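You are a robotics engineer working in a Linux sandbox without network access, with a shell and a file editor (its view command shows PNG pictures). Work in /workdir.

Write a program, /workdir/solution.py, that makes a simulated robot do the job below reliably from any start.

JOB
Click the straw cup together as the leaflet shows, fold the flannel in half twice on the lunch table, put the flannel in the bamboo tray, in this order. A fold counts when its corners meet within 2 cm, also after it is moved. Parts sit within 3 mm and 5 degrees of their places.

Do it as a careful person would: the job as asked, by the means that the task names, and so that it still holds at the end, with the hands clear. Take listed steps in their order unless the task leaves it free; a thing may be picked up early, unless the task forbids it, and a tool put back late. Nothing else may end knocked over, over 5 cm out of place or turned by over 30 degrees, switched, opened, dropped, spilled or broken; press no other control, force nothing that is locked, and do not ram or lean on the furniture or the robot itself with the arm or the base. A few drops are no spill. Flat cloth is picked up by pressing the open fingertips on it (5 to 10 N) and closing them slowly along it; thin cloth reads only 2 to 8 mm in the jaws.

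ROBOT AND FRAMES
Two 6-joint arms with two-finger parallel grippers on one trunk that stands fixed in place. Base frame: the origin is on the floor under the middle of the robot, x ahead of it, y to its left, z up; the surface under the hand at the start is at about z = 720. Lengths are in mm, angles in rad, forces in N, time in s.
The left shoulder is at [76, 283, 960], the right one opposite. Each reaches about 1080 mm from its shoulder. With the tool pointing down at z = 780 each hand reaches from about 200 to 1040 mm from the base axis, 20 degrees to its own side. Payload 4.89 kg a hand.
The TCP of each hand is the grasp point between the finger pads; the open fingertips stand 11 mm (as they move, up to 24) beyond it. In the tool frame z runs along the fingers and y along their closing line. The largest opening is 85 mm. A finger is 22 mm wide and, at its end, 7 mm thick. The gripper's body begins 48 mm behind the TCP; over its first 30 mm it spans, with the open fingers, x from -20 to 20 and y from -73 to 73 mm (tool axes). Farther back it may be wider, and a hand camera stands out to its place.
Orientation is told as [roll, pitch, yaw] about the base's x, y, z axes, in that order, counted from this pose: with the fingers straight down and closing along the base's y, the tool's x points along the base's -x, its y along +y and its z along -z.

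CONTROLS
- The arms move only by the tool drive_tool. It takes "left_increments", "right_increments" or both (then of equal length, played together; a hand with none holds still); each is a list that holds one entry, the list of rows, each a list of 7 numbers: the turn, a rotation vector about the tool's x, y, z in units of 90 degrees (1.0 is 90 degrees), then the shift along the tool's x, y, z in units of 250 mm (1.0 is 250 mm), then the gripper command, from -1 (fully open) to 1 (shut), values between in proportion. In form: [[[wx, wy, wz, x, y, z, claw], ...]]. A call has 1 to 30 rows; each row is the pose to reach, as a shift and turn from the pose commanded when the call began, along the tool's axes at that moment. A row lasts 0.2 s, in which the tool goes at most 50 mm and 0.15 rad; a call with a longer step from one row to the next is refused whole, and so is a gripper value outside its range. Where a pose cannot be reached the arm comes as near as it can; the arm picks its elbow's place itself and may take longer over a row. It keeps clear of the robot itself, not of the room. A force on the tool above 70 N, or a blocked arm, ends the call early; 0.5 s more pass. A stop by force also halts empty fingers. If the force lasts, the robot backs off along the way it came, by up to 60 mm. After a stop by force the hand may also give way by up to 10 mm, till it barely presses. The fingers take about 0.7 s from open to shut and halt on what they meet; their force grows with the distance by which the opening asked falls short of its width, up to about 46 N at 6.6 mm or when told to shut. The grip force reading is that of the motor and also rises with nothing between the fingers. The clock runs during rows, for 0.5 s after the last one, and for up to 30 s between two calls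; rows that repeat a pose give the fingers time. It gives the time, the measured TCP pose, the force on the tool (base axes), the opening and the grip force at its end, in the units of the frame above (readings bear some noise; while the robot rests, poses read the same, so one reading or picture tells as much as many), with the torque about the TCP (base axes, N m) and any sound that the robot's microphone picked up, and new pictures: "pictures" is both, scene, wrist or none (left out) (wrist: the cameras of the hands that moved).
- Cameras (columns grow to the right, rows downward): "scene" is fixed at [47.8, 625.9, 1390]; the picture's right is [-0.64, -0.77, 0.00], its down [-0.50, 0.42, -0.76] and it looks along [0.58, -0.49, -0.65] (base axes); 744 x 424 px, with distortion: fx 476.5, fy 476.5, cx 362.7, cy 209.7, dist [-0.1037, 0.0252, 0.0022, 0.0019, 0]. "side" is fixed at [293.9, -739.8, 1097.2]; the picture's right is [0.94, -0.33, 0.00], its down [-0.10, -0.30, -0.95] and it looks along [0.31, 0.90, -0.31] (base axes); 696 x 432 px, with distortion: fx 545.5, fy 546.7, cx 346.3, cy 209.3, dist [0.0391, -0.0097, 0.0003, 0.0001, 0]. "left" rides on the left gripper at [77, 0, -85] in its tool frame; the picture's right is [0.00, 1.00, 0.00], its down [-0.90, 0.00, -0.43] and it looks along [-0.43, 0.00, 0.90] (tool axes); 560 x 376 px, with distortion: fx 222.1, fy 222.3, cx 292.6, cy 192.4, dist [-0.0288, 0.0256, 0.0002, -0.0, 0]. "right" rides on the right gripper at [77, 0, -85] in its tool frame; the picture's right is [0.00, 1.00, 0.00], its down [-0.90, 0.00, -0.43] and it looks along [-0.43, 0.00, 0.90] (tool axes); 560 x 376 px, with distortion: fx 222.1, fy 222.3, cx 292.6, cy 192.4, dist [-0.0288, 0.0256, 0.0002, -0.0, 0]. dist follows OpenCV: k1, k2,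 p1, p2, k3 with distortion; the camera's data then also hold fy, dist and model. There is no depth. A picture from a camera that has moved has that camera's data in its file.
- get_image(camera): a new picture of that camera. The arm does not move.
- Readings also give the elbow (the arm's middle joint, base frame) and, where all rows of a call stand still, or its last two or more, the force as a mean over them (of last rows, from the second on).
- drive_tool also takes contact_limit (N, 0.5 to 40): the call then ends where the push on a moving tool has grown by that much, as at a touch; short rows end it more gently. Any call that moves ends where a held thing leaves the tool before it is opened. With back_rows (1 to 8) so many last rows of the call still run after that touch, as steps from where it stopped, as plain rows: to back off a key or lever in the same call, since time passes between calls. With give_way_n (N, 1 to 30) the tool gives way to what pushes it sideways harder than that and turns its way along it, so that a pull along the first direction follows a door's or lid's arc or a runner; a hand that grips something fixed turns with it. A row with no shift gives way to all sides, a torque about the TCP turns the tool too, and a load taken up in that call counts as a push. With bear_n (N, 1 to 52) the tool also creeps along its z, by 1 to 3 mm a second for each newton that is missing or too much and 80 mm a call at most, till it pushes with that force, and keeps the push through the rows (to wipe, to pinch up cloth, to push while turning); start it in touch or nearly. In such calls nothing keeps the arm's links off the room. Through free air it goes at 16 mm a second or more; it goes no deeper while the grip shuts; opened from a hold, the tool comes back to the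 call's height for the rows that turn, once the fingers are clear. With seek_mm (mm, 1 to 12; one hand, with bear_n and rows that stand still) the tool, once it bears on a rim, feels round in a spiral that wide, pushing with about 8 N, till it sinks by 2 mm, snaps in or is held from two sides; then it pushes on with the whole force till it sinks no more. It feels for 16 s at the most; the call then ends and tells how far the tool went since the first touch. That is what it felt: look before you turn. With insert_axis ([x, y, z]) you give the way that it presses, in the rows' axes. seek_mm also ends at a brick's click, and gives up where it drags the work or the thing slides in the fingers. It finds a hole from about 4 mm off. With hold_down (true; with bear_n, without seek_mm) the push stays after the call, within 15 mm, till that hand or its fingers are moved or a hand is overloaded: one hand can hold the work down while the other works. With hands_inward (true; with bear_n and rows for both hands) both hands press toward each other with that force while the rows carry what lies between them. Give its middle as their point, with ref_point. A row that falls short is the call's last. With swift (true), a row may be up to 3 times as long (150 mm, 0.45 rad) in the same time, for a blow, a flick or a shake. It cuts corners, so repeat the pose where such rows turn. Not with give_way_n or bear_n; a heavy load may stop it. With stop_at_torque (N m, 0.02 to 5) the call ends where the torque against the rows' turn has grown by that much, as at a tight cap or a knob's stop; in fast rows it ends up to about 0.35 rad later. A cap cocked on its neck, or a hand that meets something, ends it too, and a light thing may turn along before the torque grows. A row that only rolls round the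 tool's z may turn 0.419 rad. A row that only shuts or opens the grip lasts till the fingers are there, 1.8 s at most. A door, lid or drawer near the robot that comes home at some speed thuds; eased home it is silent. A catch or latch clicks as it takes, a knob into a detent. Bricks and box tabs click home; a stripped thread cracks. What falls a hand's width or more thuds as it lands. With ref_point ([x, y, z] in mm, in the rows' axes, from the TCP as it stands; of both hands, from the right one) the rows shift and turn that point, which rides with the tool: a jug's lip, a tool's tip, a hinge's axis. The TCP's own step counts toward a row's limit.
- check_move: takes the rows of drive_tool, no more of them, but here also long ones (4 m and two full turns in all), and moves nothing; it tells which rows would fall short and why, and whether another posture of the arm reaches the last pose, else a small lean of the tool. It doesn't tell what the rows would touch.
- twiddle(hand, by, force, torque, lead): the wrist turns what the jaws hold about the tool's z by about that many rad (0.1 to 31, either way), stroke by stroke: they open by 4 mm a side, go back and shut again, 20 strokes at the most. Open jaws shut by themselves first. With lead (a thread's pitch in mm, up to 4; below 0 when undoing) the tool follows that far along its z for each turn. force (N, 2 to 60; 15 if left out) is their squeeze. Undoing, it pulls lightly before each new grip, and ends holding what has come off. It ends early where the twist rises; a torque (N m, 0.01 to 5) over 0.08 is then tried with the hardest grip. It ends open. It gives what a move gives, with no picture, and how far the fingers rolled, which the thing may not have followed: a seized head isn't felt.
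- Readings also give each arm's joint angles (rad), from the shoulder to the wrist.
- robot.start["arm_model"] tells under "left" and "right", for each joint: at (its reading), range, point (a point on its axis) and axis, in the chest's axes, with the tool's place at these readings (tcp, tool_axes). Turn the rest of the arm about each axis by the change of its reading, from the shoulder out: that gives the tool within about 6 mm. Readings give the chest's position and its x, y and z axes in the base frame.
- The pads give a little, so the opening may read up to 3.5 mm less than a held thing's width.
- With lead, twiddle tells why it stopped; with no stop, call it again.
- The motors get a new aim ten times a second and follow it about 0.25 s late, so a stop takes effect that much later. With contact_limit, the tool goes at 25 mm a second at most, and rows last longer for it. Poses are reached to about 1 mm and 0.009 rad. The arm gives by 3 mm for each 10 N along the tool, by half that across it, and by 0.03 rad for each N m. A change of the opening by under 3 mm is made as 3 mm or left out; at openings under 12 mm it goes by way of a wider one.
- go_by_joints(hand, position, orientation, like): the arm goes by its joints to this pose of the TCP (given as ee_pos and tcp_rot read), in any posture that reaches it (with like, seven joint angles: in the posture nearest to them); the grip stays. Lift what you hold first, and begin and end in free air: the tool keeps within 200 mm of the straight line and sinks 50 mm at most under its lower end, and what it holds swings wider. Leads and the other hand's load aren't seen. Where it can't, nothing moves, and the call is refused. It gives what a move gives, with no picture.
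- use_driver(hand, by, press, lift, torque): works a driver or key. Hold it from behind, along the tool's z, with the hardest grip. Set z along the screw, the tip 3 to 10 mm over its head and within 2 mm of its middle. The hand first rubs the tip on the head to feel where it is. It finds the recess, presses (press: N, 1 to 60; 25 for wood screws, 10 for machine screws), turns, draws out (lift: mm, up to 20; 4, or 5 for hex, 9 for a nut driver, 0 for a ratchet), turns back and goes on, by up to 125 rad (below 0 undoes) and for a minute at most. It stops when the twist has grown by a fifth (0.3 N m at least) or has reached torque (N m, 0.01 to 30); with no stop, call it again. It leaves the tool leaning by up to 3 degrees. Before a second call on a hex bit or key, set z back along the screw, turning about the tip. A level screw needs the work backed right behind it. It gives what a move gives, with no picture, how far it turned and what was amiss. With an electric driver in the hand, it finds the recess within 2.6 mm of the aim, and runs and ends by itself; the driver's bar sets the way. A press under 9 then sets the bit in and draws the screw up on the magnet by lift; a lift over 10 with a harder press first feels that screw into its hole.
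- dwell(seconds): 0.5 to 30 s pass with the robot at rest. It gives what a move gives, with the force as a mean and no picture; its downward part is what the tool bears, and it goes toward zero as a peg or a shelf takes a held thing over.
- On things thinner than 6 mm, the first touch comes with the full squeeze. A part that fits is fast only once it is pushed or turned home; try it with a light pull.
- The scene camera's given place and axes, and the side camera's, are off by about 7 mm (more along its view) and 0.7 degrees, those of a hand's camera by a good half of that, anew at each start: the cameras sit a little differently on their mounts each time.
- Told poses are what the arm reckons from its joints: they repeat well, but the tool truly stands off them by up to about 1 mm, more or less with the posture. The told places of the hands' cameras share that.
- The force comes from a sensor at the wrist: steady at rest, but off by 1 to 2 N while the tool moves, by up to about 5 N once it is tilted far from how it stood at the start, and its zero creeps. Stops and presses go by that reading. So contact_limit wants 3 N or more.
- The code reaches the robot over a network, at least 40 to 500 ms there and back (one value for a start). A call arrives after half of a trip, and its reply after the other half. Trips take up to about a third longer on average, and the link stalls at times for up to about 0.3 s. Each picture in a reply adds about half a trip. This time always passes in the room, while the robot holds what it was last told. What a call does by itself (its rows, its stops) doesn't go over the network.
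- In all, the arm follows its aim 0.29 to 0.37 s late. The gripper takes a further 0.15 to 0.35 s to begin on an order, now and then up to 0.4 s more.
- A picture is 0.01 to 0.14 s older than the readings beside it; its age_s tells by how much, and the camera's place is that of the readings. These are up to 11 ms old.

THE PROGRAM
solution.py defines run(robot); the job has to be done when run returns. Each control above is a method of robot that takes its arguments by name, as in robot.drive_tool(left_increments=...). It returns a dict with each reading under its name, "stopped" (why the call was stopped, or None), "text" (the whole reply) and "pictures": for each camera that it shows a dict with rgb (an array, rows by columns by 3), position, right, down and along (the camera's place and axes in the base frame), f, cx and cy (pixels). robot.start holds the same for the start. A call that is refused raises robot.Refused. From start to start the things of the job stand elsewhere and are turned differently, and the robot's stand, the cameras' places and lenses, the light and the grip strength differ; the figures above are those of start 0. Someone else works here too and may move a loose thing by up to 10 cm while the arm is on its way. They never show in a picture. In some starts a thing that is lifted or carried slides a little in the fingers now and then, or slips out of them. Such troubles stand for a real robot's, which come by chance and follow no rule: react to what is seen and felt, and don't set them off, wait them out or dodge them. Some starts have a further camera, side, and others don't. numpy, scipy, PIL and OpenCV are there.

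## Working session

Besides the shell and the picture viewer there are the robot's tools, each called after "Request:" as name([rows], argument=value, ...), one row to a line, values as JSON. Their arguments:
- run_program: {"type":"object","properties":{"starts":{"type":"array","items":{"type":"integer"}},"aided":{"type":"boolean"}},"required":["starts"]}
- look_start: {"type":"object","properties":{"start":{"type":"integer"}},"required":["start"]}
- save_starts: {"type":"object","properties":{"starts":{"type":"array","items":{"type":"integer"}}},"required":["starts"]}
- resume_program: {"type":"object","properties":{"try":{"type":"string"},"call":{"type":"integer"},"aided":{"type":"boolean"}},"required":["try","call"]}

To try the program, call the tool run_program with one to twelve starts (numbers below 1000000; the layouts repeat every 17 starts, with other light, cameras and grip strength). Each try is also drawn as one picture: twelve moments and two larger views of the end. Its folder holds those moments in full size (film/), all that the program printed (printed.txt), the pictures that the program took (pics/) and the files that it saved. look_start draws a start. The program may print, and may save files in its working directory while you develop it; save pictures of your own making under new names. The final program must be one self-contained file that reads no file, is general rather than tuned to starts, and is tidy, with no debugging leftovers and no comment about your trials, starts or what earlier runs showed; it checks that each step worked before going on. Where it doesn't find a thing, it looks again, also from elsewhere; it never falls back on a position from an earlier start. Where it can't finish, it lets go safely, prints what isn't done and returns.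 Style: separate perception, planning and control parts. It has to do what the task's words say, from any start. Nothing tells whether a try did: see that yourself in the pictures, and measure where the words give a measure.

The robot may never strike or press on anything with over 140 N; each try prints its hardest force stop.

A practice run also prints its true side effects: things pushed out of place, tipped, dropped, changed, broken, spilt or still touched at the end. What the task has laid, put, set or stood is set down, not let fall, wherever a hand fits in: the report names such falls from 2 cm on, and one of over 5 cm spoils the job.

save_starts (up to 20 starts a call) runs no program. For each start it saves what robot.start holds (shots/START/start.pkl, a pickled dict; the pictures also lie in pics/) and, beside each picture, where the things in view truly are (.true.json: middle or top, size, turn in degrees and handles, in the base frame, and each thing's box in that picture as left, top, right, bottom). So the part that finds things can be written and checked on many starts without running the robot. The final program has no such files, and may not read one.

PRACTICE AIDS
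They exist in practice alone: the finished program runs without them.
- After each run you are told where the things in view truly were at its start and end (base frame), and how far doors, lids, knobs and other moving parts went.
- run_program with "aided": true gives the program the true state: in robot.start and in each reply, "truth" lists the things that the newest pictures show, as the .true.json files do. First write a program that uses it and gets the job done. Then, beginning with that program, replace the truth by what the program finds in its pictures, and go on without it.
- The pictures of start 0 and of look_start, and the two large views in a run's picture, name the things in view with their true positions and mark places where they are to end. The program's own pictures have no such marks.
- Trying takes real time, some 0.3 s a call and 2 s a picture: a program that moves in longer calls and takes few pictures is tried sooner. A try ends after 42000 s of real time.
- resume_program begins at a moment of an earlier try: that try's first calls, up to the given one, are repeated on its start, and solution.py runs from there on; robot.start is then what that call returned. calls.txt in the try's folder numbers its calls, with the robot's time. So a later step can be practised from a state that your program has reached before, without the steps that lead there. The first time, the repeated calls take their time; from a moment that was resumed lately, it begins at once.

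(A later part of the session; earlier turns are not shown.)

```bash
cd /workdir && cat src_018/f_clothplan.py; sed -n 1,200p src_018/i_flannel.py | sed -n 30,200p
```

```text
# ---------------------------------------------------------------------------
# Planning: the flannel
# ---------------------------------------------------------------------------

def fingertips_at(place, axes, gap, side=None):
    """The pose that puts the middle of the fingertips, or the pad of the finger on one side, at a place."""
    if side is not None:
        place = place - axes[:, 1] * np.sign(axes[:, 1] @ side) * gap / 2
    return Way(place - axes[:, 2] * finger_reach(gap), axes)


@dataclass
class Pinch:
    """Open fingers set on the cloth; they close about the spot, or toward the finger on one side."""
    spot: np.ndarray
    axes: np.ndarray
    opening: float
    side: np.ndarray = None

    def pose(self, z, gap):
        return fingertips_at(at(self.spot, z), self.axes, gap, self.side)

    def height(self, tcp):
        """z of the fingertips for a place of the open hand."""
        return tcp[2] - self.pose(0, self.opening).place[2]

    def closing(self, z, steps=6):
        """Rows that shut the fingers, which lag by a row, with their tips kept on one level."""
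        asked = list(np.linspace(self.opening, 14, steps + 1)[1:]) + [0, 0]
        actual = [self.opening] + asked[:steps - 1] + [12, 8]
        return [self.pose(z + .05 * i, gap)._replace(opening=order) for i, (order, gap) in enumerate(zip(asked, actual))]


class Scoop(Pinch):
    """The finger on one side pins the packet, while the other slides under its edge along the table."""

    def pose(self, z, gap, pinned=None):
        rise = (z if pinned is None else pinned) + .5
        lean = min(30, np.degrees(np.arcsin(np.clip(rise / (gap + 7), 0, 1))))
        return fingertips_at(at(self.spot, z), leaned(self.axes, -self.side, lean), gap, self.side)

    def closing(self, z, steps=None):
        asked = [74, 64, 54, 46, 38, 32, 26, 20, 14, 0, 0]
        return [self.pose(z, gap)._replace(opening=order) for order, gap in zip(asked, [self.opening] + asked[:8] + [16, 16])]


def corner_pinch(tip, centre, side, base):
    """Along the corner's diagonal, so that it points outward when the cloth is laid; side is 1 for the left hand."""
    inward = unit(tip.inward + unit(centre - tip.place))
    yaw = heading(inward) + 90 * side
    if abs(wrap(yaw - heading(tip.place - base))) > 155:
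        yaw += 180
    return Pinch(tip.place + 42 * inward, pointing_down(yaw), 60)


def laying_ways(scene, y, side):
    """One hand's way to lower the hanging cloth past the table's edge and draw it flat onto the top.

    side is 1 for the left hand and -1 for the right one.
    """
    course = ((-20, 330, 90, 0), (-20, 210, 90, 0), (75, 180, 80, 0), (195, 100, 65, 0),
              (280, 65, 50, 0), (340, 58, 45, 0), (328, 34, 45, 8))
    return [Way(np.array([scene.edge + ahead, y - side * slack, z]), pointing_down(-side * yaw))
            for ahead, z, yaw, slack in course]


def middle_pinches(corners):
    """For the left and the right hand: the ends of the line that halves the flat cloth."""
    near_left, near_right, far_right, far_left = corners
    leftward = unit(near_left - near_right)
    return [Pinch(near + unit(far - near) * 147 - side * 39 * leftward,
                  pointing_down(nearest_yaw(np.cross(Z, leftward), -90 * side)), 76)
            for near, far, side in ((near_left, far_left, 1), (near_right, far_right, -1))]


def first_fold_ways(scene, offset, axes, hanging_lean):
    """One hand's way to hang the halved cloth past the table's edge and draw it onto the top, fold first."""
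    course = ((5, 160, hanging_lean), (5, 80, hanging_lean), (45, 70, hanging_lean), (100, 65, min(hanging_lean, 60)),
              (185, 33, 30), (210, 30, 30))
    return [fingertips_at(np.array([scene.edge + ahead, scene.cloth_line, z]) + offset, leaned(axes, X, lean), 10)
            for ahead, z, lean in course]


def second_fold(corners):
    """The pinch at the strip's right end, the way over to its left end, and the way out of the cloth."""
    near_left, near_right, far_right, far_left = corners
    leftward = unit(near_left - near_right)
    inward = np.cross(leftward, Z)
    upright = pointing_down(nearest_yaw(leftward, 0))
    pinch = Pinch(near_right + 53 * leftward + 50 * inward, leaned(upright, leftward, -7), 60, leftward)
    end = near_left - (53 - SECOND_FOLD_OVERSHOOT) * leftward + 50 * inward
    over = []
    for t in np.linspace(0, 1, 9)[1:]:
        place = pinch.spot + (end - pinch.spot) * (1 - np.cos(np.pi * t)) / 2
        axes = leaned(upright, leftward, -7 + 67 * min(1, 1.3 * t))
        over.append(fingertips_at(at(place, 30 - 8 * t + 53 * np.sin(np.pi * t)), axes, 10, leftward))
    out = [fingertips_at(at(end, 22 + .05 * i), axes, gap, leftward)._replace(opening=order)
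           for i, (order, gap) in enumerate(zip((14, 30, 45, 60, 75, 75, 75), (10, 14, 30, 45, 60, 75, 75)))]
    out += [fingertips_at(at(end + away * leftward, z), axes, 75, leftward) for away, z in ((29, 32), (73, 52), (73, 122))]
    return pinch, over, out


def corner_scoop(patch, open_corner):
    """The scoop along the packet's diagonal at the corner where the flannel's four corners meet."""
    corner = min(patch.corners(), key=lambda c: distance(c, open_corner))
    outward = towards(heading(corner - patch.centre) + wrap(patch.heading + 45 - heading(corner - patch.centre), 90))
    return Scoop(corner - 74 * outward, pointing_down(nearest_yaw(outward, 0)), WIDE_OPEN - 1, -outward)


def lies_in(patch, tray):
    return np.abs((patch.border - tray.centre) @ turn(Z, tray.heading))[:, :2].max() < TRAY_SIDE / 2 + 3


def drag_to_tray(scoop, axes, z, packet_centre, tray):
    """The way that draws the packet, corner first, along a diagonal into the tray; and the way out of it."""
    start, facing = at(scoop.spot, 0), heading(-scoop.side)
    course = heading(tray.centre - packet_centre)
    arrival = course + wrap(tray.heading + 45 - course, 90)
    end = at(tray.centre, 0) + turn(Z, arrival - facing) @ (start - packet_centre)
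    lead = distance(start, end) / 2.5
    knots = np.array([start, start + lead * towards((course + facing) / 2), end - lead * towards(arrival), end])
    drag = []
    for t in np.linspace(0, 1, 11)[1:]:
        place = np.array([(1 - t) ** 3, 3 * (1 - t) ** 2 * t, 3 * (1 - t) * t ** 2, t ** 3]) @ knots
        spin = turn(Z, wrap(arrival - facing) * min(1, 1.25 * t))
        drag.append(fingertips_at(at(place, z + (35 if t < .85 else 25)), spin @ axes, 16, spin @ scoop.side))
    drag.append(fingertips_at(at(end, z + 9), spin @ axes, 16, spin @ scoop.side))
    out = [fingertips_at(at(end, z + 9 + rise), spin @ axes, gap, spin @ scoop.side)._replace(opening=order)
           for order, gap, rise in zip((14, 28, 42, 56, 70, 70, 70, 70), (16, 16, 28, 42, 56, 70, 70, 70),
                                       (0, .05, .1, .15, .2, .25, .3, 50))]
    return drag, out, end + 74 * towards(arrival)


        """Find the whole flannel, from above; level is how high its outline lies."""
        for shift in (0, 0, 0, 200 * Y, -400 * Y):
            patch = find_flannel(self.look_down(arm, near + shift, height), self.scene.edge, level)
            if patch and patch.whole:
                self.patch = patch
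                return patch
            near, height = patch.centre if patch else near + shift, min(height + 35, 470)
        raise Trouble('the flannel is not to be seen as a whole')

    def pinch(self, pinches, force=10.0):
        """Set the open fingers on the cloth and close them along it."""
        drive, level = self.rig.drive, {}
        drive({arm: arm.over_to(p.pose(28, p.opening)._replace(opening=p.opening), 130) for arm, p in pinches.items()})
        for arm, p in pinches.items():
            if not arm.touch(p.pose(-6, p.opening).place, 3.5):
                raise Trouble('the fingers met nothing where the flannel should be')
            level[arm] = p.height(arm.tcp) - GIVE * force
        drive({arm: [p.pose(level[arm] + .5, p.opening), p.pose(level[arm], p.opening)] + p.closing(level[arm])
               for arm, p in pinches.items()}, hold=1, lenient=True)
        drive({arm: [p.pose(28, 10)] for arm, p in pinches.items()}, step=15)
        self.check_hold(*pinches)

    @staticmethod
    def check_hold(*arms):
        if min(arm.gap for arm in arms) < 1.5:
            raise Trouble('the flannel is not between the fingers')

    def release(self, arms, opening):
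        """Open the fingers where they are, and draw them back out of the cloth."""
        self.rig.drive({arm: [Way(arm.aim.place + i * Z, None, opening) for i in range(4)]
                        + [Way(arm.aim.place - 30 * arm.aim.axes[:, 2] + 5 * Z),
                           Way(arm.aim.place - 30 * arm.aim.axes[:, 2] + 60 * Z, pointing_down(arm.yaw))]
                        for arm in arms})

    def slide(self, start, goal, spin=0.0):
        """Push the cloth over the table under the open fingertips."""
        arm = self.left
        arm.go(*arm.over_to(Way(at(start, 75), pointing_down(70), WIDE_OPEN)))
        if not arm.touch(at(start, 8), 4):
            raise Trouble('the fingers met nothing where the flannel should be')
        z = arm.tcp[2] - 1.5
        arm.go(Way(at(start, z)), Way(at(goal, z), pointing_down(70 + spin)), Way(at(goal, z + 4)), step=20)
        arm.shift(50 * Z)

    def corners_to_lift(self):
        """Two neighbouring corners, the right one first, after bringing them within reach of both hands."""
        goal = self.spot(180, -15)
        for remaining in (2, 1, 0):
            pairs = self.patch.corner_pairs()
            if not pairs:
                raise Trouble('the flannel shows no two corners')
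            right, left = sorted(pairs[0], key=lambda tip: tip.place[1])
            askew = heading(left.place - right.place) - 90
            if not remaining or abs(askew) < 50 and distance(self.patch.centre, goal) < 90:
                return right, left
            self.slide(self.patch.centre, goal, np.clip(-askew, -45, 45))
            self.observe(self.left, goal + 25 * X, height=360)

    def lay_out(self):
        """Lift the flannel by two corners, let it hang out and draw it flat onto the table."""
        drive = self.rig.drive
        tips = self.corners_to_lift()
        self.park(self.left)
        for arm, tip in zip((self.right, self.left), tips):
            self.pinch({arm: corner_pinch(tip, self.patch.centre, self.sides[arm], arm.base)}, 9)
        drive({arm: [Way(at(arm.aim.place, 160)), Way(self.spot(155, side * 95, 350), pointing_down(-70 * side))]
               for arm, side in self.sides.items()}, step=35)
        drive({arm: [Way(self.spot(155, side * 165, 350))] for arm, side in self.sides.items()},
              step=3, contact_limit=3)
        self.check_hold(*self.sides)
        drive({arm: laying_ways(self.scene, arm.tcp[1] - 3 * side, side) for arm, side in self.sides.items()}, step=28)
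        self.release(self.sides, 30)

    def spread(self):
        self.observe(self.left, self.patch.centre if self.patch else self.spot(250, 140))
        self.lay_out()
        patch = self.observe(self.right, self.spot(245))
        if patch.area < .92 * CLOTH_SIDE ** 2 or np.abs(patch.sides() - CLOTH_SIDE).max() > 25:
            raise Trouble('the flannel does not lie flat')

    def fold_once(self):
        """Lift the flannel by its middle line, so that the halves hang together, and lay it down."""
        drive, corners = self.rig.drive, self.patch.corners()
        self.pinch(dict(zip(self.sides, middle_pinches(corners))))
        straighten = turn(Z, 90 - heading(corners[0] - corners[1]))
        middle = (self.left.aim.place + self.right.aim.place) / 2
        ways = {arm: first_fold_ways(self.scene, straighten @ (arm.aim.place - middle) * [1, 1, 0],
                                     straighten @ arm.aim.axes, HANGING_LEAN[arm.side]) for arm in self.sides}
        drive({arm: [Way(at(arm.aim.place, 170)), w[0]] for arm, w in ways.items()}, step=25, hold=3)
        self.check_hold(*self.sides)
        drive({arm: w[1:3] for arm, w in ways.items()}, step=15)
        drive({arm: w[3:] for arm, w in ways.items()}, step=20)
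        self.check_hold(*self.sides)
        self.release(self.sides, 36)
        near, right, far, left = self.observe(self.right, self.spot(165), 7, 330).sides()
        if max(abs(near - CLOTH_SIDE), abs(far - CLOTH_SIDE)) > 30 or max(abs(right - 143), abs(left - 143)) > 25:
            raise Trouble('the halves of the flannel do not lie on each other')

    def fold_again(self):
        """Carry the strip's right end over onto its left end."""
        arm, corners = self.left, self.patch.corners()
        pinch, over, out = second_fold(corners)
        self.park(self.right)
        self.pinch({arm: pinch}, 11)
        arm.go(*over, step=20)
        self.check_hold(arm)
        arm.go(*out, step=20)
        self.open_corner = corners[0]
        packet = self.observe(arm, (corners[0] + corners[2]) / 2 + 70 * Y, 12, 300)
        if np.abs(packet.sides() - 152).max() > 30:
            raise Trouble('the quarters of the flannel do not lie on each other')

    def fold(self):
        persist(self.rig, self.spread, 4)
        self.fold_once()
        self.fold_again()

    def find_tray(self):
        near = self.spot(235, 350, TRAY_RIM)
        for shift, height in ((0, 400), (-60 * X, 440), (80 * Y + 60 * X, 440)):
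            view = self.look_down(self.left, near + shift, height)
            tray = find_rectangle([view], (TRAY_SIDE,) * 2, near, 180)
            if tray:
                return tray
        raise Trouble('the tray is nowhere to be seen')

    def scoop_up(self, scoop):
        """Clamp all four layers near the open corner; gives the height of the packet's top."""
        arm = self.left
        arm.go(*arm.over_to(scoop.pose(38, scoop.opening, 18)._replace(opening=scoop.opening), 130))
        if not arm.touch(arm.aim.place - 30 * Z, 4):
            raise Trouble('the fingers met nothing where the flannel should be')
        top = 38 + arm.tcp[2] - scoop.pose(38, scoop.opening, 18).place[2] - 1.5
        arm.go(*scoop.closing(top), hold=1, lenient=True)
        self.check_hold(arm)
        return top

    def put_in_tray(self):
        """Draw the packet by its open corner, so that the layers cannot shift there, into the tray."""
        arm = self.left
        tray = self.find_tray()
        for _ in range(3):
            packet = self.observe(arm, self.patch.centre, 12, 300)
            if lies_in(packet, tray):
                return
            scoop = corner_scoop(packet, self.open_corner)
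            top = self.scoop_up(scoop)
            carrying = leaned(arm.aim.axes, scoop.side, 40)
            drag, out, self.open_corner = drag_to_tray(scoop, carrying, top, packet.centre, tray)
            arm.go(Way(arm.aim.place + 10 * Z), fingertips_at(at(scoop.spot, top + 25), carrying, 16, scoop.side),
                   step=10)
            arm.go(*drag, step=22)
            arm.go(*out, step=20)
            self.patch.centre = at(tray.centre, 0)
            tray = self.find_tray()
        raise Trouble('the flannel does not come to lie in the tray')
```

```bash
cd /workdir && cat tmp/exp13.py; cat tmp/build.py; cat tmp/dbg.py; cat tmp/fsum.sh
```

```text
def fold1G(r,L,R,O,th,inset=36,op=76,drag=180):
    C=corners(r); near,far=order(C)
    e=unit(C[near[0]]-C[near[1]]); g=np.array([e[1],-e[0]])
    J=[(A,C[a]+unit(C[b]-C[a])*144-sg*e*inset,yawR(yaw_for(g,-90*sg))) for A,a,b,sg in zip((L,R),near,far,(1,-1))]
    r,zt=grab(J,op,727,force=10,rows=6,lag=1,pics='none')
    print('TRY1',((corners(r)-C)@g).round(),[r[h+'_finger_gap'] for h in('left','right')],np.round(zt,1))
    arms=[L,R]; end=O+[-200,-35]; d=np.array([1.,0]); mid=np.mean([A.p[:2] for A in arms],0); turn=-ang(g)
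    off={A:rot2(A.p[:2]-mid,turn) for A in arms}; Rs={A:Rot.from_euler('z',turn,degrees=True).as_matrix()@A.R for A in arms}
    zend=750 if th<50 else 757
    W=[(-drag,865,0),(-drag+5,842,0),(-drag+60,814,.2),(-drag+110,785,.6),(-25,zend+3,1),(0,zend,1)]
    def way(A,s,z,k):
        Rk=tilt(Rs[A],d,th*k); return (np.r_[end+off[A]+d*s,z]-Rk[:,2]*24,Rk)
    r=move([(A,[(np.r_[A.p[:2],860],)]+[way(A,*w) for w in W]) for A in arms],step=25,pictures='both',tag='fold1'); tp(r,'flannel')
    move([(A,[(None,None,36),(A.p+[0,0,1],),(A.p+[0,0,2],),(A.p+[0,0,3],),(A.p-A.R[:,2]*30+[0,0,5],),(A.p-A.R[:,2]*30+[0,0,60],Rs[A])]) for A in arms],tag='release')
    r=move([(A,[([*(O+p),930],yawR(0,15),85)]) for A,p in((L,[-200,-30]),(R,[-200,-400]))],pictures='both'); tp(r,'flannel')
    C=corners(r); e=np.array([0,1.]); print('FOLD1',th,inset,[(round(float((C[a]-C[b])@-d)),round(float((C[a]-C[b])@e))) for a,b in zip(near,far)],truth(r,'flannel')['top_z'],truth(r,'flannel')['lies_open'],round(time.time()-T0))
    return r
def valley2(r,A,O,op=60,sin=48,goff=45,roll=7,th=60,h=10,over=0,H=65,force=11):
    C=corners(r); e=-unit(C[3]+C[0]-C[2]-C[1]); g=np.array([e[1],-e[0]]); y=yaw_for(e,0)
    edge=(C[1]+C[2])/2-g*goff; far=(C[0]+C[3])/2-g*goff; Q=edge-e*sin
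    R0_=yawR(y); s=-np.sign(R0_[:2,1]@e); Rp=tilt(R0_,e,roll)
    A.path([(fpose([*Q,830],Rp,s,op),Rp,op),(fpose([*Q,745],Rp,s,op),)],tag='above',pictures='wrist')
    A.go(fpose([*Q,714],Rp,s,op),step=4,contact_limit=3.5,tag='touch')
    zt=(A.m+Rp[:,1]*s*op/2+Rp[:,2]*tip(op))[2]; z=zt-.3*force
    gs=list(np.linspace(op,14,7))[1:]+[0,0]; gz=[op]+gs[:5]+[10,10]
    A.path([(fpose([*Q,z+.5],Rp,s,op),),(fpose([*Q,z],Rp,s,op),)]+[(fpose([*Q,z+.05*i],Rp,s,k),None,q) for i,(q,k) in enumerate(zip(gs,gz))],hold=1,tag='close')
    r=A.go(fpose([*Q,750],Rp,s,10),step=15,pictures='wrist',tag='lift'); tp(r,'flannel'); print('TRY2',((corners(r)-C)@e).round(),((corners(r)-C)@g).round(),r[A.hand+'_finger_gap'],round(zt,1))
    E=far+e*(sin-over); ways=[]
    for t in np.linspace(0,1,9)[1:]:
        Rk=tilt(R0_,-e,-roll+(th+roll)*min(1,t*1.3)); z=750+(732+h-750)*t+(H-12)*np.sin(np.pi*t)
        ways.append((fpose([*(Q+(E-Q)*(1-np.cos(np.pi*t))/2),z],Rk,s,10),Rk))
    r=A.path(ways,step=20,pictures='wrist',tag='fold2'); tp(r,'flannel')
    T=np.r_[E,732+h]; gs=[14,30,45,60,75,75,75]; gz=[10,14,30,45,60,75,75]
    r=A.path([(fpose(T+[0,0,.05*i],Rk,s,k),None,q) for i,(q,k) in enumerate(zip(gs,gz))],pictures='wrist',tag='open'); tp(r,'flannel')
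    r=A.path([(fpose(T-e3(e)*(sin*.6)+[0,0,10],Rk,s,75),),(fpose(T-e3(e)*(sin+25)+[0,0,30],Rk,s,75),),(fpose(T-e3(e)*(sin+25)+[0,0,100],Rk,s,75),),([*(far+e*70-g*60),900],yawR(0,15),85)],step=20,pictures='both',tag='release'); tp(r,'flannel')
    stack(r,f'FOLD2 th {th} h {h} goff {goff}',-e)
    return r,-e
def stack(r,tag,d):
    """top to bottom, d = outwards at the open end, g = outwards at the open side"""
    C=corners(r)[[1,0,3,2]] if False else corners(r)[[2,1,0,3]]; D=C-C[3]; g=np.array([-d[1],d[0]])
    print(tag,'d',(D@d).round().tolist(),'g',(D@g).round().tolist(),'max',round(max(np.linalg.norm(a-b) for a in C for b in C)),truth(r,'flannel')['top_z'],truth(r,'flannel')['lies_open'],round(time.time()-T0))
def edge_scoop(r,L,e,din,phi,goff,diag=False,op=84,tray=True):
    g=np.array([-e[1],e[0]]); C=corners(r); m=np.array(truth(r,'flannel')['centre'][:2])
    n=unit(e+g) if diag else e; Q=C.mean(0)-n*din-(0 if diag else g*goff)
    y=yaw_for(n,0); R0_=yawR(y); s=np.sign(R0_[:2,1]@n)
    def pose(k,zi):
        a=min(phi,np.degrees(np.arcsin(min(1,(zi-719.5)/(k+7))))); Rk=tilt(R0_,n,a); return fpose([*Q,zi],Rk,-s,k),Rk
    p,Rk=pose(op,738); L.path([(p+[0,0,80],Rk,op),(p+[0,0,20],)],tag='above',pictures='wrist')
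    L.go(p-[0,0,8],step=4,contact_limit=4,tag='touch'); zi=(L.m-Rk[:,1]*s*op/2+Rk[:,2]*tip(op))[2]-1.5
    gs=[74,64,54,46,38,32,26,20,14,0,0]; gz=[op]+gs[:8]+[16,16]
    L.path([(*pose(k,zi),q) for q,k in zip(gs,gz)],hold=1,tag='close')
    r=L.go(L.p+[0,0,25],step=10,tag='lift',pictures='wrist'); tp(r,'flannel'); print('SCOOP',round(zi,1),r['left_finger_gap'],np.array(truth(r,'flannel')['own_corners'])[[2,1,0,3],2])
    Rr=R0_.T@L.R; Rg=L.R; tl=np.degrees(np.arccos(-Rg[2,2]))
    if tray:
        T=truth(r,'bamboo') or truth(L.robot.start,'bamboo'); tc=np.array(T['centre'][:2])
        ds=[np.array([np.cos(t),np.sin(t)]) for t in np.radians(T['yaw']+90*np.arange(4))]; d=max(ds,key=lambda d:d@unit(tc-Q))
        turn=ang(d)-ang(e); p0=Q; p1=tc+rot2(Q-m,turn); D=np.linalg.norm(p1-p0); ways=[]
        for t in np.linspace(0,1,11)[1:]:
            P=(1-t)**3*p0+3*(1-t)**2*t*(p0+e*D/3)+3*(1-t)*t*t*(p1-d*D/2.5)+t**3*p1
            v=(1-t)**2*e*D/3+2*(1-t)*t*(p1-d*D/2.5-p0-e*D/3)+t*t*d*D/2.5
            Rk=Rot.from_euler('z',ang(v)-ang(e),degrees=True).as_matrix()@Rg; ways.append((fpose([*P,zi+(35 if t<.85 else 25)],Rk,-s,16),Rk))
        E=np.r_[p1,zi+9]; n2=rot2(n,turn)
    else:
        d=e; n2=n; Rk=Rg; E=np.r_[Q+e*40,zi+4]; ways=[(fpose(E+[0,0,25],Rk,-s,16),Rk)]
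    r=L.path(ways+[(fpose(E,Rk,-s,16),)],step=22,pictures='wrist',tag='drag'); tp(r,'flannel')
    gs=[14,28,42,56,70,70,70]; gz=[16,16,28,42,56,70,70]; ways=[]
    for i,(q,k) in enumerate(zip(gs,gz)):
        Rj=tilt(Rk,n2,-min(tl,7.*i)); ways.append((fpose(E+[0,0,.05*i],Rj,-s,k),Rj,q))
    Rj=tilt(Rk,n2,-tl)
    r=L.path(ways+[(fpose(E+[0,0,50],Rj,-s,70),Rj),([*(E[:2]-d*30),900],yawR(0,15),85)],step=20,pictures='both',tag='release'); tp(r,'flannel')
    stack(r,f'{"TRAY " if tray else "TABLE"} din {din} phi {phi} goff {goff} diag {diag}',d)
    if tray: print('   at',((np.array(truth(r,'flannel')['centre'][:2])-tc)@np.array([d,[-d[1],d[0]]]).T).round(),np.array(truth(r,'bamboo')['centre'][:2])-tc)
    return r
import glob,sys
src=''.join(open(f).read() for f in sorted(glob.glob('/workdir/src/[a-y]_*.py')))
for extra in sys.argv[1:]: src+=open(f'/workdir/tmp/{extra}.py').read()
open('/workdir/solution.py','w').write(src); compile(src,'solution.py','exec'); print(len(src.split('\n')),'lines')


# ======== debugging tail ========
import time as _time, builtins as _b, traceback as _tb
np.set_printoptions(precision=1, suppress=True, linewidth=250)
_T = {}; _T0 = _time.time(); _RIG = []
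_TN = dict(holder='holder', liner='liner', band='band', lid='lid', straw='blue', mouthpiece='mouth', cover='green')
def log(*a):
    with open('log.txt', 'a') as f: _b.print(*a, file=f)
def _truth(n):
    return next((t for k, t in _T.items() if n in k), None)
def _l(v, d=1): return np.round(np.asarray(v, float), d).tolist()
def _fmt(x):
    if isinstance(x, Kind): return x.name
    if isinstance(x, Body):
        t = _truth(_TN[x.kind.name]); s = f'{x.kind.name} mid {_l(x.middle)} ax {_l(x.axis, 3)}'
        if t and np.linalg.norm(x.foot) > 250:
            s += f" ERR {_l(x.point(36 if x.kind is HOLDER else x.kind.height / 2) - np.array(t['centre']) + 720 * Z)} tilt {x.tilt:.0f}/{t['tilt']}"
        return s
    if isinstance(x, Way): return f'Way({_l(x.place)} yaw {attitude(x.axes, 0)[1]:.0f} lean {angle_between(-Z, x.axes[:, 2]):.0f})'
    if isinstance(x, Patch): return f'Patch(whole {x.whole} area {x.area / 292 ** 2:.3f} c {_l(x.centre[:2], 0)} hd {x.heading:.1f} sides {_l(x.sides(), 0)} rag {x.raggedness():.0f} corners {_l(x.corners()[:, :2], 0)})'
    if isinstance(x, Rectangle): return f'Rect({_l(x.centre)} {x.heading})'
    if isinstance(x, Tip): return f'Tip({_l(x.place[:2], 0)} {heading(x.inward):.0f} f{x.fault:.0f})'
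    if isinstance(x, (tuple, list)): return '(' + ', '.join(_fmt(y) for y in x) + ')'
    if isinstance(x, np.ndarray): return str(_l(x))
    if isinstance(x, float): return f'{x:.2f}'
    if isinstance(x, Arm): return x.side
    if isinstance(x, (int, bool, str, type(None), np.bool_)): return str(x)
    return '.'
def _cloth(tag):
    t = _truth('flannel')
    if t:
        C = np.array(t['own_corners']); log(f'   CLOTH {tag}', _l(C - 720 * Z, 0), 'open', t['lies_open'], 'top', t['top_z'] - 720, 'c', t['centre'][:2], 'max', round(max(distance(a, b) for a in C for b in C)))
def _trace(owner, name, after=None):
    f = owner[name] if isinstance(owner, dict) else getattr(owner, name)
    def g(*a, **k):
        if not isinstance(owner, dict): log(f'>> {name}', *(_fmt(x) for x in a[1:]))
        try: r = f(*a, **k)
        except Trouble as e:
            log(f'!! {name}: {e}'); raise
        if r is not None or isinstance(owner, dict): log(f'<< {name}', _fmt(a[0]) if isinstance(owner, dict) else '', _fmt(r))
        if after: after(a, r)
        return r
    if isinstance(owner, dict): owner[name] = g
    else: setattr(owner, name, g)
_play = Rig._play
def _play2(s, poses, lenient, **o):
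    r = _play(s, poses, lenient, **o); R = s.readings
    for t in R.get('truth', []): _T[t['name']] = t
    extra = ' | '.join(l for l in R['text'].split('\n') if not any(k in l.split(':')[0] for k in ('time_s', 'ee_pos', 'tcp_rot', 'contact_force', 'mean force', 'ft_torque', 'finger_gap', 'grip_force', 'joint angles', 'elbow', 'joints allow', 'chest', 'stops so far', 'stopped')))
    for a, w in poses.items():
        log(f"   {R['time_s']} {a.side[0]} n{len(w)} {_l(w[-1].place)} > {_l(a.tcp)} y{a.yaw:.0f} l{angle_between(-Z, a.tool_axes[:, 2]):.0f} F{_l(a.force)} g{a.gap}/{R[a.side + '_grip_force']}", *o.values(), str(r or '')[:75], extra)
    return r
Rig._play = _play2
def _parts(a, r):
    for n, k in _TN.items():
        t = _truth(k)
        if t: log('   TRUE', n, _l(np.array(t['centre']) - 720 * Z, 0), t['yaw'], t['tilt'], _l(np.array(t['foot_top_z']) - 720, 0))
def _one(a, r):
    k = a[1].kind if isinstance(a[1], Body) else a[1]; arm = a[0].arm
    if isinstance(r, Body): log('   HELD', _fmt(r.carried(arm.tcp, arm.tool_axes)))
    else: log('   SEEN', _fmt(a[0].scene.bodies[k]))
def _surveyed(a, r):
    s = a[0].scene; t = _truth('lunch'); log('   EDGE', s.edge, t and s.edge - t['top'][0], 'board', _fmt(s.board), _truth('board') and _truth('board')['centre'], 'mount', _l(a[0].arm.camera.mount * [1, 1, 1, 57, 57, 57], 2), 'table', a[0].rig.table_height)
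    for b in s.bodies.values(): log('   SEEN', _fmt(b))
_ag = agreement
def _ag2(b, views, lowest=None):
    import sys
    r = _ag(b, views, lowest)
    if sys._getframe(1).f_code.co_name in ('sight_cup', 'is_still_there'): log(f'   AGREE {r:.2f}', _fmt(b))
    return r
agreement = _ag2
for _n in ('search', 'search_seated', 'find_flannel', 'find_rectangle'): _trace(globals(), _n)
_trace(Lookout, 'survey', _surveyed); _trace(Lookout, 'take_stock', _surveyed); _trace(CupJob, 'bring_over_cup', _one); _trace(CupJob, 'assemble', _parts); _trace(Lookout, 'sight_cup', _one); _trace(CupJob, 'aim_straw', _one)
for _n in ('look_closely', 'search_widely'): _trace(Lookout, _n)
for _n in ('reach_for', 'move_holder', 'pick_up', 'lower_into_cup', 'press_from_above', 'add', 'put_back', 'lay_aside'): _trace(CupJob, _n)
for _n in ('let_go', 'feel_for_hole', 'tap_for_hole', 'press'): _trace(Arm, _n)
_trace(FlannelJob, 'observe', lambda a, r: _cloth('seen'))
for _n in ('corners_to_lift', 'spread', 'fold_once', 'fold_again', 'put_in_tray', 'feel_heights', 'pinch'): _trace(FlannelJob, _n)
_trace(FlannelJob, 'find_tray', lambda a, r: log('   TRUE tray', _truth('bamboo') and (_truth('bamboo')['centre'], _truth('bamboo')['yaw'] % 90)))
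_run = run
def run(robot):
    for t in robot.start.get('truth', []): _T[t['name']] = t
    try: _MAIN(robot)
    except Exception: log(_tb.format_exc()); raise
    finally: log('REAL', round(_time.time() - _T0))
_MAIN = _run
#!/bin/bash
for d in /workdir/runs/$1_start${2:-*}; do echo "== $(basename $d) $(grep REAL $d/log.txt)"
awk '/>> spread/{p=1} p' $d/log.txt | awk '/^<< pinch/{n=split(prev,a," g"); print "  gap " substr(a[n],1,8); next} /^   [0-9.]+ [lr] n/{prev=$0} {print}' | grep -E '^(>> (spread|fold_once|fold_again|put_in_tray)|<< observe|   CLOTH|!! [^s]|<< feel|  gap|VAR)' | sed -e 's/\.0\([],]\)/\1/g' -e 's/, /,/g' -e 's/<< observe  Patch(whole True area/obs/' -e 's/CLOTH seen/TRUE/' -e 's/ corners / /' -e 's/<< feel_heights/feel/' -e 's/ c \[[0-9,-]*\] max/ max/' | uniq | cut -c1-150
done
```

```bash
cd /workdir && ls runs | cut -c1-3 | uniq -c | tr '\n' ' '; echo; for b in 010 011 012 013 014; do echo "-- $b"; grep -h -E '^(FOLD1|TRY1)' runs/${b}_*/printed.txt runs/${b}_*/log.txt 2>/dev/null | cut -c1-130 | head -40; done
```

```text
      1 002       1 003       4 004       8 005      12 006       1 007      12 008      12 009      12 010      12 011      12 012      12 013      12 014       1 015       3 016      10 017      12 018       4 019 
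-- 010
TRY1 [ 38.  45. -18. -39.] [6.9, 6.3] [724.6 723.9]
FOLD1 45 36 [(15, -2), (13, -18)] 752.0 0.53 884
TRY1 [ 39.  39. -38. -39.] [7.2, 7.2] [724.7 724.9]
FOLD1 70 36 [(8, -13), (6, -10)] 753.0 0.51 855
TRY1 [ 40.  40. -37. -41.] [7.6, 7.6] [724.9 724.4]
FOLD1 70 36 [(7, -13), (6, -8)] 749.0 0.5 805
TRY1 [ 40.  41. -36. -39.] [7.5, 8.1] [723.8 724.5]
FOLD1 70 36 [(7, -10), (6, -10)] 752.0 0.51 807
TRY1 [ 40.  40. -39. -43.] [7.7, 7.1] [724.3 724.4]
FOLD1 45 36 [(6, -11), (15, -8)] 752.0 0.51 823
TRY1 [ 39.  39. -35. -39.] [7.7, 8.0] [724.3 724.6]
FOLD1 45 36 [(8, -13), (8, -9)] 747.0 0.52 784
TRY1 [ 39.  41. -38. -40.] [6.8, 7.6] [724.4 724.3]
FOLD1 45 36 [(5, -11), (10, -7)] 748.0 0.51 883
TRY1 [ 41.  39. -38. -39.] [7.1, 7.1] [725.  724.6]
FOLD1 45 36 [(9, -13), (6, -10)] 746.0 0.52 767
TRY1 [ 41.  40. -40. -42.] [7.2, 7.6] [724.2 725.3]
FOLD1 45 36 [(6, -11), (8, -8)] 745.0 0.51 821
TRY1 [ 41.  42. -43. -42.] [7.2, 8.0] [723.9 724.3]
FOLD1 70 36 [(11, -13), (6, -8)] 748.0 0.52 961
TRY1 [ 39.  40. -33. -40.] [7.6, 8.0] [724.1 723.4]
FOLD1 70 36 [(16, -7), (11, -16)] 748.0 0.53 795
TRY1 [ 40.  40. -38. -40.] [7.6, 8.5] [724.3 724.6]
FOLD1 70 36 [(7, -11), (7, -6)] 751.0 0.5 870
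-- 011
TRY1 [ 41.  46. -23. -40.] [7.2, 6.9] [724.5 724.2]
FOLD1 45 36 [(11, 4), (47, -33)] 749.0 0.53 979
TRY1 [ 42.  40. -39. -39.] [7.6, 7.6] [725.2 724.6]
FOLD1 45 36 [(8, -9), (4, -9)] 745.0 0.52 820
TRY1 [ 44.  39. -37. -40.] [7.5, 8.1] [723.5 724.5]
FOLD1 45 36 [(6, -11), (9, -7)] 746.0 0.51 863
TRY1 [ 43.  38. -38. -41.] [7.7, 8.3] [724.1 724.4]
FOLD1 45 36 [(16, -8), (17, -7)] 745.0 0.52 859
TRY1 [ 38.  53. -30. -39.] [7.7, 6.8] [724.5 724.3]
FOLD1 45 36 [(15, -4), (73, -46)] 745.0 0.52 818
TRY1 [ 41.  40. -38. -40.] [7.2, 7.6] [724.3 724.5]
FOLD1 45 36 [(9, -10), (10, -5)] 751.0 0.51 857
TRY1 [ 42.  37. -38. -39.] [7.1, 7.8] [724.5 724.3]
FOLD1 45 36 [(15, -10), (7, -7)] 745.0 0.51 794
TRY1 [ 42.  40. -40. -38.] [7.6, 4.7] [723.8 725.6]
FOLD1 45 36 [(15, -10), (11, -7)] 745.0 0.52 857
TRY1 [ 42.  44. -39. -39.] [7.6, 7.6] [723.9 724.3]
FOLD1 45 36 [(8, -10), (7, -5)] 746.0 0.51 858
TRY1 [ 40.  47. -24. -39.] [7.2, 7.2] [724.2 722.9]
FOLD1 45 36 [(10, -3), (51, -21)] 749.0 0.53 845
TRY1 [ 39.  39. -36. -38.] [7.6, 8.1] [724.2 724.5]
FOLD1 45 36 [(11, -8), (8, -7)] 746.0 0.51 866
-- 012
TRY1 [ 38.  45. -32. -39.] [7.2, 7.2] [724.4 724.6]
FOLD1 15 36 [(13, -5), (15, -18)] 747.0 0.53 1023
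TRY1 [ 39.  37. -45. -41.] [7.5, 7.5] [724.7 724.6]
FOLD1 15 36 [(16, -19), (-7, -16)] 751.0 0.51 1057
TRY1 [ 45.  39. -39. -46.] [6.9, 7.1] [725.  724.2]
FOLD1 45 36 [(24, -16), (5, -13)] 746.0 0.52 810
TRY1 [ 38.  41. -35. -42.] [7.5, 7.5] [723.5 724.4]
FOLD1 70 36 [(6, -13), (6, -10)] 749.0 0.52 809
TRY1 [ 38.  39. -37. -42.] [8.0, 7.7] [724.2 724.9]
FOLD1 45 36 [(11, -11), (9, -8)] 746.0 0.5 849
TRY1 [ 39.  40. -35. -40.] [7.7, 8.0] [724.5 724.2]
FOLD1 70 36 [(9, -14), (8, -9)] 747.0 0.51 836
TRY1 [ 38.  41. -29. -45.] [6.8, 7.6] [724.3 724.8]
FOLD1 15 36 [(4, -12), (9, -6)] 746.0 0.51 915
TRY1 [ 39.  40. -37. -41.] [7.1, 7.1] [724.5 724.7]
FOLD1 45 36 [(4, -11), (9, -7)] 746.0 0.51 760
TRY1 [ 40.  39. -38. -44.] [7.2, 7.6] [723.9 725.5]
FOLD1 70 36 [(8, -15), (6, -11)] 747.0 0.51 900
TRY1 [ 39.  38. -33. -40.] [7.6, 7.6] [723.7 724.2]
FOLD1 15 36 [(14, -11), (4, -4)] 745.0 0.51 922
TRY1 [ 38.  42. -37. -43.] [8.0, 7.6] [724.3 723.4]
FOLD1 45 36 [(10, -13), (9, -8)] 745.0 0.51 894
TRY1 [ 38.  40. -37. -42.] [7.6, 7.6] [724.  724.5]
FOLD1 70 36 [(9, -14), (8, -5)] 752.0 0.49 848
-- 013
TRY1 [ 50.  39. -29. -46.] [7.5, 7.5] [724.6 724.1]
FOLD1 30 36 [(0, 13), (14, 14)] 742.0 0.52 808
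TRY1 [ 38.  41. -34. -42.] [7.2, 7.2] [724.6 724.9]
FOLD1 55 36 [(13, 10), (13, 9)] 745.0 0.51 727
TRY1 [ 39.  41. -38. -41.] [7.1, 7.6] [724.9 724.6]
FOLD1 30 36 [(10, 8), (9, 7)] 751.0 0.49 663
TRY1 [ 38.  40. -36. -42.] [8.4, 7.5] [723.6 724.4]
FOLD1 55 36 [(11, 9), (11, 10)] 745.0 0.51 719
TRY1 [ 38.  39. -37. -44.] [7.7, 8.3] [724.4 724.5]
FOLD1 55 36 [(13, 7), (10, 9)] 751.0 0.49 683
TRY1 [ 38.  41. -32. -40.] [8.0, 8.0] [724.3 724.7]
FOLD1 30 36 [(14, 10), (11, 12)] 751.0 0.49 669
TRY1 [ 53.  38. -40. -45.] [7.6, 7.6] [724.5 724.5]
FOLD1 55 36 [(-1, 14), (12, 12)] 741.0 0.52 718
TRY1 [ 39.  41. -29. -40.] [7.8, 7.8] [724.9 724.7]
FOLD1 30 36 [(17, 9), (11, 7)] 750.0 0.49 641
TRY1 [ 40.  40. -39. -40.] [7.2, 7.2] [724.1 725.3]
FOLD1 55 36 [(12, 6), (10, 9)] 745.0 0.51 778
TRY1 [ 39.  42. -33. -46.] [7.6, 8.0] [724.3 723. ]
FOLD1 55 36 [(11, 11), (12, 10)] 745.0 0.51 727
TRY1 [ 38.  40. -39. -43.] [7.6, 8.1] [724.  724.6]
FOLD1 30 36 [(14, 7), (10, 9)] 751.0 0.49 716
-- 014
TRY1 [ 38.  41. -34. -42.] [7.2, 7.5] [724.3 724.2]
FOLD1 0 60 30 [(17, 7), (10, 5)] 755.0 0.5 921
TRY1 [ 38.  40. -35. -43.] [7.2, 7.5] [724.7 724.9]
FOLD1 1 60 30 [(1, 12), (-1, 7)] 739.0 0.51 908
TRY1 [ 39.  41. -36. -43.] [7.6, 7.6] [725.  724.6]
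FOLD1 1 80 45 [(-3, 7), (-6, 6)] 750.0 0.47 802
TRY1 [ 38.  41. -37. -40.] [7.5, 8.1] [723.3 724.2]
FOLD1 1 30 30 [(38, 4), (29, 7)] 751.0 0.48 920
TRY1 [ 39.  38. -38. -43.] [7.1, 8.0] [724.1 724.5]
FOLD1 0 80 45 [(8, 5), (4, 4)] 748.0 0.47 826
TRY1 [ 37.  41. -31. -41.] [7.7, 7.7] [724.5 724.7]
FOLD1 0 80 30 [(4, 11), (0, 11)] 743.0 0.51 805
TRY1 [ 38.  40. -40. -42.] [7.2, 7.6] [724.4 724.3]
FOLD1 1 60 30 [(6, 5), (-2, 5)] 754.0 0.49 927
TRY1 [ 39.  40. -19. -39.] [7.1, 7.8] [724.9 724.5]
FOLD1 1 80 45 [(2, 3), (-6, 4)] 738.0 0.52 786
TRY1 [ 39.  39. -40. -40.] [7.2, 7.6] [723.5 725.6]
FOLD1 1 30 30 [(9, 9), (5, 6)] 753.0 0.47 841
TRY1 [ 40.  38. -49. -50.] [7.2, 7.2] [724.2 724.3]
FOLD1 0 60 30 [(19, 3), (44, 6)] 753.0 0.46 979
TRY1 [ 38.  42. -38. -41.] [7.6, 8.0] [724.3 723.2]
FOLD1 0 80 45 [(16, 0), (-2, 3)] 750.0 0.48 880
TRY1 [ 37.  41. -37. -43.] [7.6, 8.5] [724.  724.6]
FOLD1 0 80 30 [(17, 3), (1, 4)] 750.0 0.49 860
```

```bash
cd /workdir && tmp/fsum.sh 018 | grep -E '^(==|>>|!!|   TRUE)' | cut -c1-130 | head -150
```

```text
== 018_start17 REAL 4051
>> spread
   TRUE [[499,207,3],[582,133,3],[771,226,3],[561,301,5]] open 0.38 top 55.0 max 273
   TRUE [[448,115,3],[459,15,3],[661,-53,3],[539,174,5]] open 0.41 top 50.0 max 271
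   TRUE [[449,223,3],[442,-72,4],[719,-82,3],[736,202,10]] open 0.98 top 17.0 max 407
>> fold_once
   TRUE [[461,209,15],[457,-86,9],[455,-95,4],[471,176,3]] open 0.51 top 18.0 max 304
>> fold_again
   TRUE [[458,211,14],[459,211,35],[455,197,32],[470,182,2]] open 0.27 top 39.0 max 31
>> put_in_tray
   TRUE [[458,211,14],[459,211,35],[455,197,32],[470,182,2]] open 0.27 top 39.0 max 31
   TRUE [[572,496,14],[570,504,21],[550,498,28],[560,500,8]] open 0.28 top 43.0 max 22
== 018_start18 REAL 3082
>> spread
   TRUE [[549,207,3],[632,133,3],[821,226,3],[611,301,5]] open 0.38 top 55.0 max 273
   TRUE [[495,110,3],[508,15,3],[716,-39,3],[582,177,6]] open 0.42 top 51.0 max 267
   TRUE [[499,211,3],[504,-84,4],[777,-81,3],[786,201,8]] open 0.98 top 19.0 max 403
>> fold_once
   TRUE [[519,216,6],[511,-77,10],[511,-93,4],[504,196,3]] open 0.49 top 34.0 max 309
>> fold_again
   TRUE [[519,215,8],[510,215,13],[507,210,21],[503,198,3]] open 0.27 top 34.0 max 23
>> put_in_tray
   TRUE [[519,215,8],[510,215,13],[507,210,21],[503,198,3]] open 0.27 top 34.0 max 23
   TRUE [[730,493,11],[725,503,11],[719,506,18],[712,508,9]] open 0.27 top 36.0 max 23
== 018_start19 REAL 5835
>> spread
   TRUE [[450,157,3],[532,83,3],[719,176,3],[507,241,37]] open 0.35 top 54.0 max 270
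   TRUE [[401,64,3],[416,-36,3],[621,-90,3],[494,136,3]] open 0.43 top 48.0 max 269
!! pinch: the flannel is not between the fingers
>> spread
   TRUE [[386,53,3],[422,-41,4],[637,-110,3],[516,123,3]] open 0.45 top 47.0 max 299
!! pinch: the flannel is not between the fingers
>> spread
   TRUE [[358,17,3],[438,-55,5],[656,-132,3],[540,105,3]] open 0.47 top 47.0 max 333
!! pinch: the flannel is not between the fingers
>> spread
   TRUE [[366,5,3],[448,-62,5],[668,-144,3],[553,96,3]] open 0.47 top 47.0 max 337
!! pinch: the flannel is not between the fingers
>> spread
   TRUE [[381,-10,3],[464,-74,5],[688,-157,3],[574,81,3]] open 0.48 top 46.0 max 340
!! pinch: the flannel is not between the fingers
>> spread
   TRUE [[391,-31,3],[475,-82,8],[706,-175,3],[595,65,3]] open 0.49 top 43.0 max 346
   TRUE [[320,69,3],[383,3,5],[578,-159,3],[562,112,3]] open 0.52 top 41.0 max 344
   TRUE [[393,157,4],[402,-136,4],[679,-130,3],[655,121,3]] open 0.95 top 32.0 max 405
>> fold_once
   TRUE [[408,154,11],[411,-140,11],[410,-146,3],[409,146,3]] open 0.52 top 17.0 max 300
>> fold_again
   TRUE [[407,151,10],[408,156,24],[403,138,21],[406,143,3]] open 0.27 top 33.0 max 19
>> put_in_tray
   TRUE [[407,151,10],[408,156,24],[403,138,21],[406,143,3]] open 0.27 top 33.0 max 19
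   TRUE [[642,374,10],[638,382,9],[592,398,32],[456,221,3]] open 0.34 top 64.0 max 243
   TRUE [[606,408,17],[603,434,21],[550,422,21],[571,163,20]] open 0.36 top 59.0 max 273
!! put_in_tray: the flannel does not come to lie in the tray
>> put_in_tray
   TRUE [[599,402,12],[597,423,20],[447,290,39],[436,207,8]] open 0.35 top 64.0 max 269
   TRUE [[602,395,9],[587,399,12],[484,248,46],[481,175,34]] open 0.33 top 61.0 max 251
   TRUE [[420,417,12],[412,400,17],[588,281,55],[590,273,18]] open 0.35 top 59.0 max 223
!! put_in_tray: the flannel is not between the fingers
== 018_start20 REAL 3901
>> spread
   TRUE [[599,157,3],[682,83,3],[871,177,3],[661,252,5]] open 0.38 top 55.0 max 273
   TRUE [[547,62,3],[559,-35,3],[767,-86,3],[630,131,6]] open 0.43 top 51.0 max 265
!! pinch: the flannel is not between the fingers
>> spread
   TRUE [[536,55,3],[561,-34,3],[778,-97,3],[646,128,6]] open 0.45 top 47.0 max 286
!! pinch: the flannel is not between the fingers
>> spread
   TRUE [[528,41,3],[572,-40,4],[792,-109,3],[654,124,6]] open 0.46 top 46.0 max 304
!! pinch: the flannel is not between the fingers
>> spread
   TRUE [[527,26,4],[582,-47,4],[806,-119,3],[671,117,6]] open 0.47 top 47.0 max 314
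!! pinch: the flannel is not between the fingers
>> spread
   TRUE [[524,-7,3],[600,-58,4],[828,-137,3],[691,103,6]] open 0.5 top 47.0 max 331
!! pinch: the flannel is not between the fingers
>> spread
   TRUE [[537,-23,3],[602,-62,3],[852,-145,3],[710,86,6]] open 0.5 top 47.0 max 338
   TRUE [[486,88,3],[529,20,3],[726,-165,3],[707,118,6]] open 0.57 top 38.0 max 349
   TRUE [[550,169,3],[550,-126,4],[826,-129,3],[836,155,10]] open 0.98 top 17.0 max 406
>> fold_once
   TRUE [[571,171,13],[557,-122,10],[557,-137,3],[575,132,3]] open 0.48 top 35.0 max 308
>> fold_again
   TRUE [[568,172,11],[563,173,17],[562,163,31],[573,136,2]] open 0.27 top 37.0 max 38
>> put_in_tray
   TRUE [[568,172,11],[563,173,17],[562,163,31],[573,136,2]] open 0.27 top 37.0 max 38
   TRUE [[653,445,12],[649,453,18],[639,448,28],[634,445,8]] open 0.28 top 37.0 max 19
== 018_start21 REAL 1045
== 018_start22 REAL 4420
>> spread
   TRUE [[600,207,3],[682,133,3],[871,224,3],[663,288,37]] open 0.36 top 55.0 max 272
   TRUE [[553,113,3],[555,14,3],[764,-44,3],[639,174,3]] open 0.41 top 50.0 max 263
!! pinch: the flannel is not between the fingers
>> spread
   TRUE [[528,107,3],[556,14,3],[775,-57,3],[639,174,3]] open 0.45 top 48.0 max 296
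!! pinch: the flannel is not between the fingers
>> spread
   TRUE [[530,83,3],[576,-2,3],[796,-69,3],[657,163,3]] open 0.46 top 46.0 max 306
!! pinch: the flannel is not between the fingers
>> spread
   TRUE [[521,48,3],[598,-19,3],[821,-80,3],[675,150,3]] open 0.48 top 46.0 max 326
!! pinch: the flannel is not between the fingers
>> spread
   TRUE [[541,30,3],[617,-32,4],[842,-88,3],[692,136,3]] open 0.48 top 46.0 max 323
!! pinch: the flannel is not between the fingers
>> spread
   TRUE [[563,12,3],[638,-47,4],[866,-91,3],[710,122,3]] open 0.47 top 46.0 max 320
   TRUE [[515,38,3],[601,-41,3],[818,-86,3],[656,153,3]] open 0.52 top 54.0 max 327
   TRUE [[542,195,3],[552,-100,3],[838,-86,3],[831,192,3]] open 0.99 top 12.0 max 408
>> fold_once
   TRUE [[557,216,8],[555,-79,9],[556,-87,3],[555,205,3]] open 0.53 top 17.0 max 303
>> fold_again
   TRUE [[555,216,7],[559,220,18],[555,205,22],[552,205,3]] open 0.27 top 37.0 max 17
>> put_in_tray
   TRUE [[555,216,7],[559,220,18],[555,205,22],[552,205,3]] open 0.27 top 37.0 max 17
   TRUE [[764,447,8],[763,450,18],[739,456,31],[605,295,17]] open 0.31 top 64.0 max 221
!! put_in_tray: the flannel is not between the fingers
>> put_in_tray
   TRUE [[746,412,8],[745,414,18],[722,422,24],[584,261,17]] open 0.31 top 63.0 max 222
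!! put_in_tray: the flannel is not between the fingers
== 018_start23 REAL 3983
>> spread
   TRUE [[599,207,3],[682,133,3],[871,226,3],[665,300,4]] open 0.37 top 55.0 max 273
   TRUE [[540,129,3],[568,18,3],[753,-37,3],[647,160,6]] open 0.38 top 50.0 max 270
!! pinch: the flannel is not between the fingers
>> spread
   TRUE [[515,117,3],[571,29,3],[756,-43,3],[661,179,6]] open 0.42 top 47.0 max 289
   TRUE [[542,190,3],[564,-100,4],[845,-83,3],[826,201,8]] open 0.98 top 16.0 max 408
>> fold_once
   TRUE [[563,212,7],[557,-80,10],[555,-93,3],[555,200,3]] open 0.47 top 35.0 max 305
>> fold_again
   TRUE [[560,212,8],[567,213,14],[564,198,26],[553,200,3]] open 0.25 top 52.0 max 19
>> put_in_tray
   TRUE [[560,212,8],[567,213,14],[564,198,26],[553,200,3]] open 0.25 top 52.0 max 19
   TRUE [[708,480,8],[708,477,15],[690,478,29],[692,480,8]] open 0.25 top 51.0 max 18
== 018_start24 REAL 3583
>> spread
   TRUE [[523,43,9],[632,-13,3],[795,11,4],[627,156,8]] open 0.34 top 56.0 max 274
   TRUE [[481,-33,4],[515,-140,3],[672,-230,5],[628,-3,4]] open 0.36 top 52.0 max 274
   TRUE [[506,84,3],[477,-203,4],[764,-242,3],[798,41,8]] open 0.99 top 12.0 max 416
>> fold_once
   TRUE [[506,59,3],[504,-232,4],[543,-242,3],[544,51,3]] open 0.48 top 30.0 max 303
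>> fold_again
   TRUE [[501,57,3],[502,61,9],[506,40,44],[539,49,3]] open 0.23 top 54.0 max 39
>> put_in_tray
   TRUE [[501,57,3],[502,61,9],[506,40,44],[539,49,3]] open 0.23 top 54.0 max 39
   TRUE [[693,287,9],[698,290,19],[674,284,44],[680,290,8]] open 0.24 top 55.0 max 25
== 018_start25 REAL 7710
>> spread
   TRUE [[599,256,3],[682,183,3],[871,275,3],[661,351,5]] open 0.38 top 55.0 max 273
```

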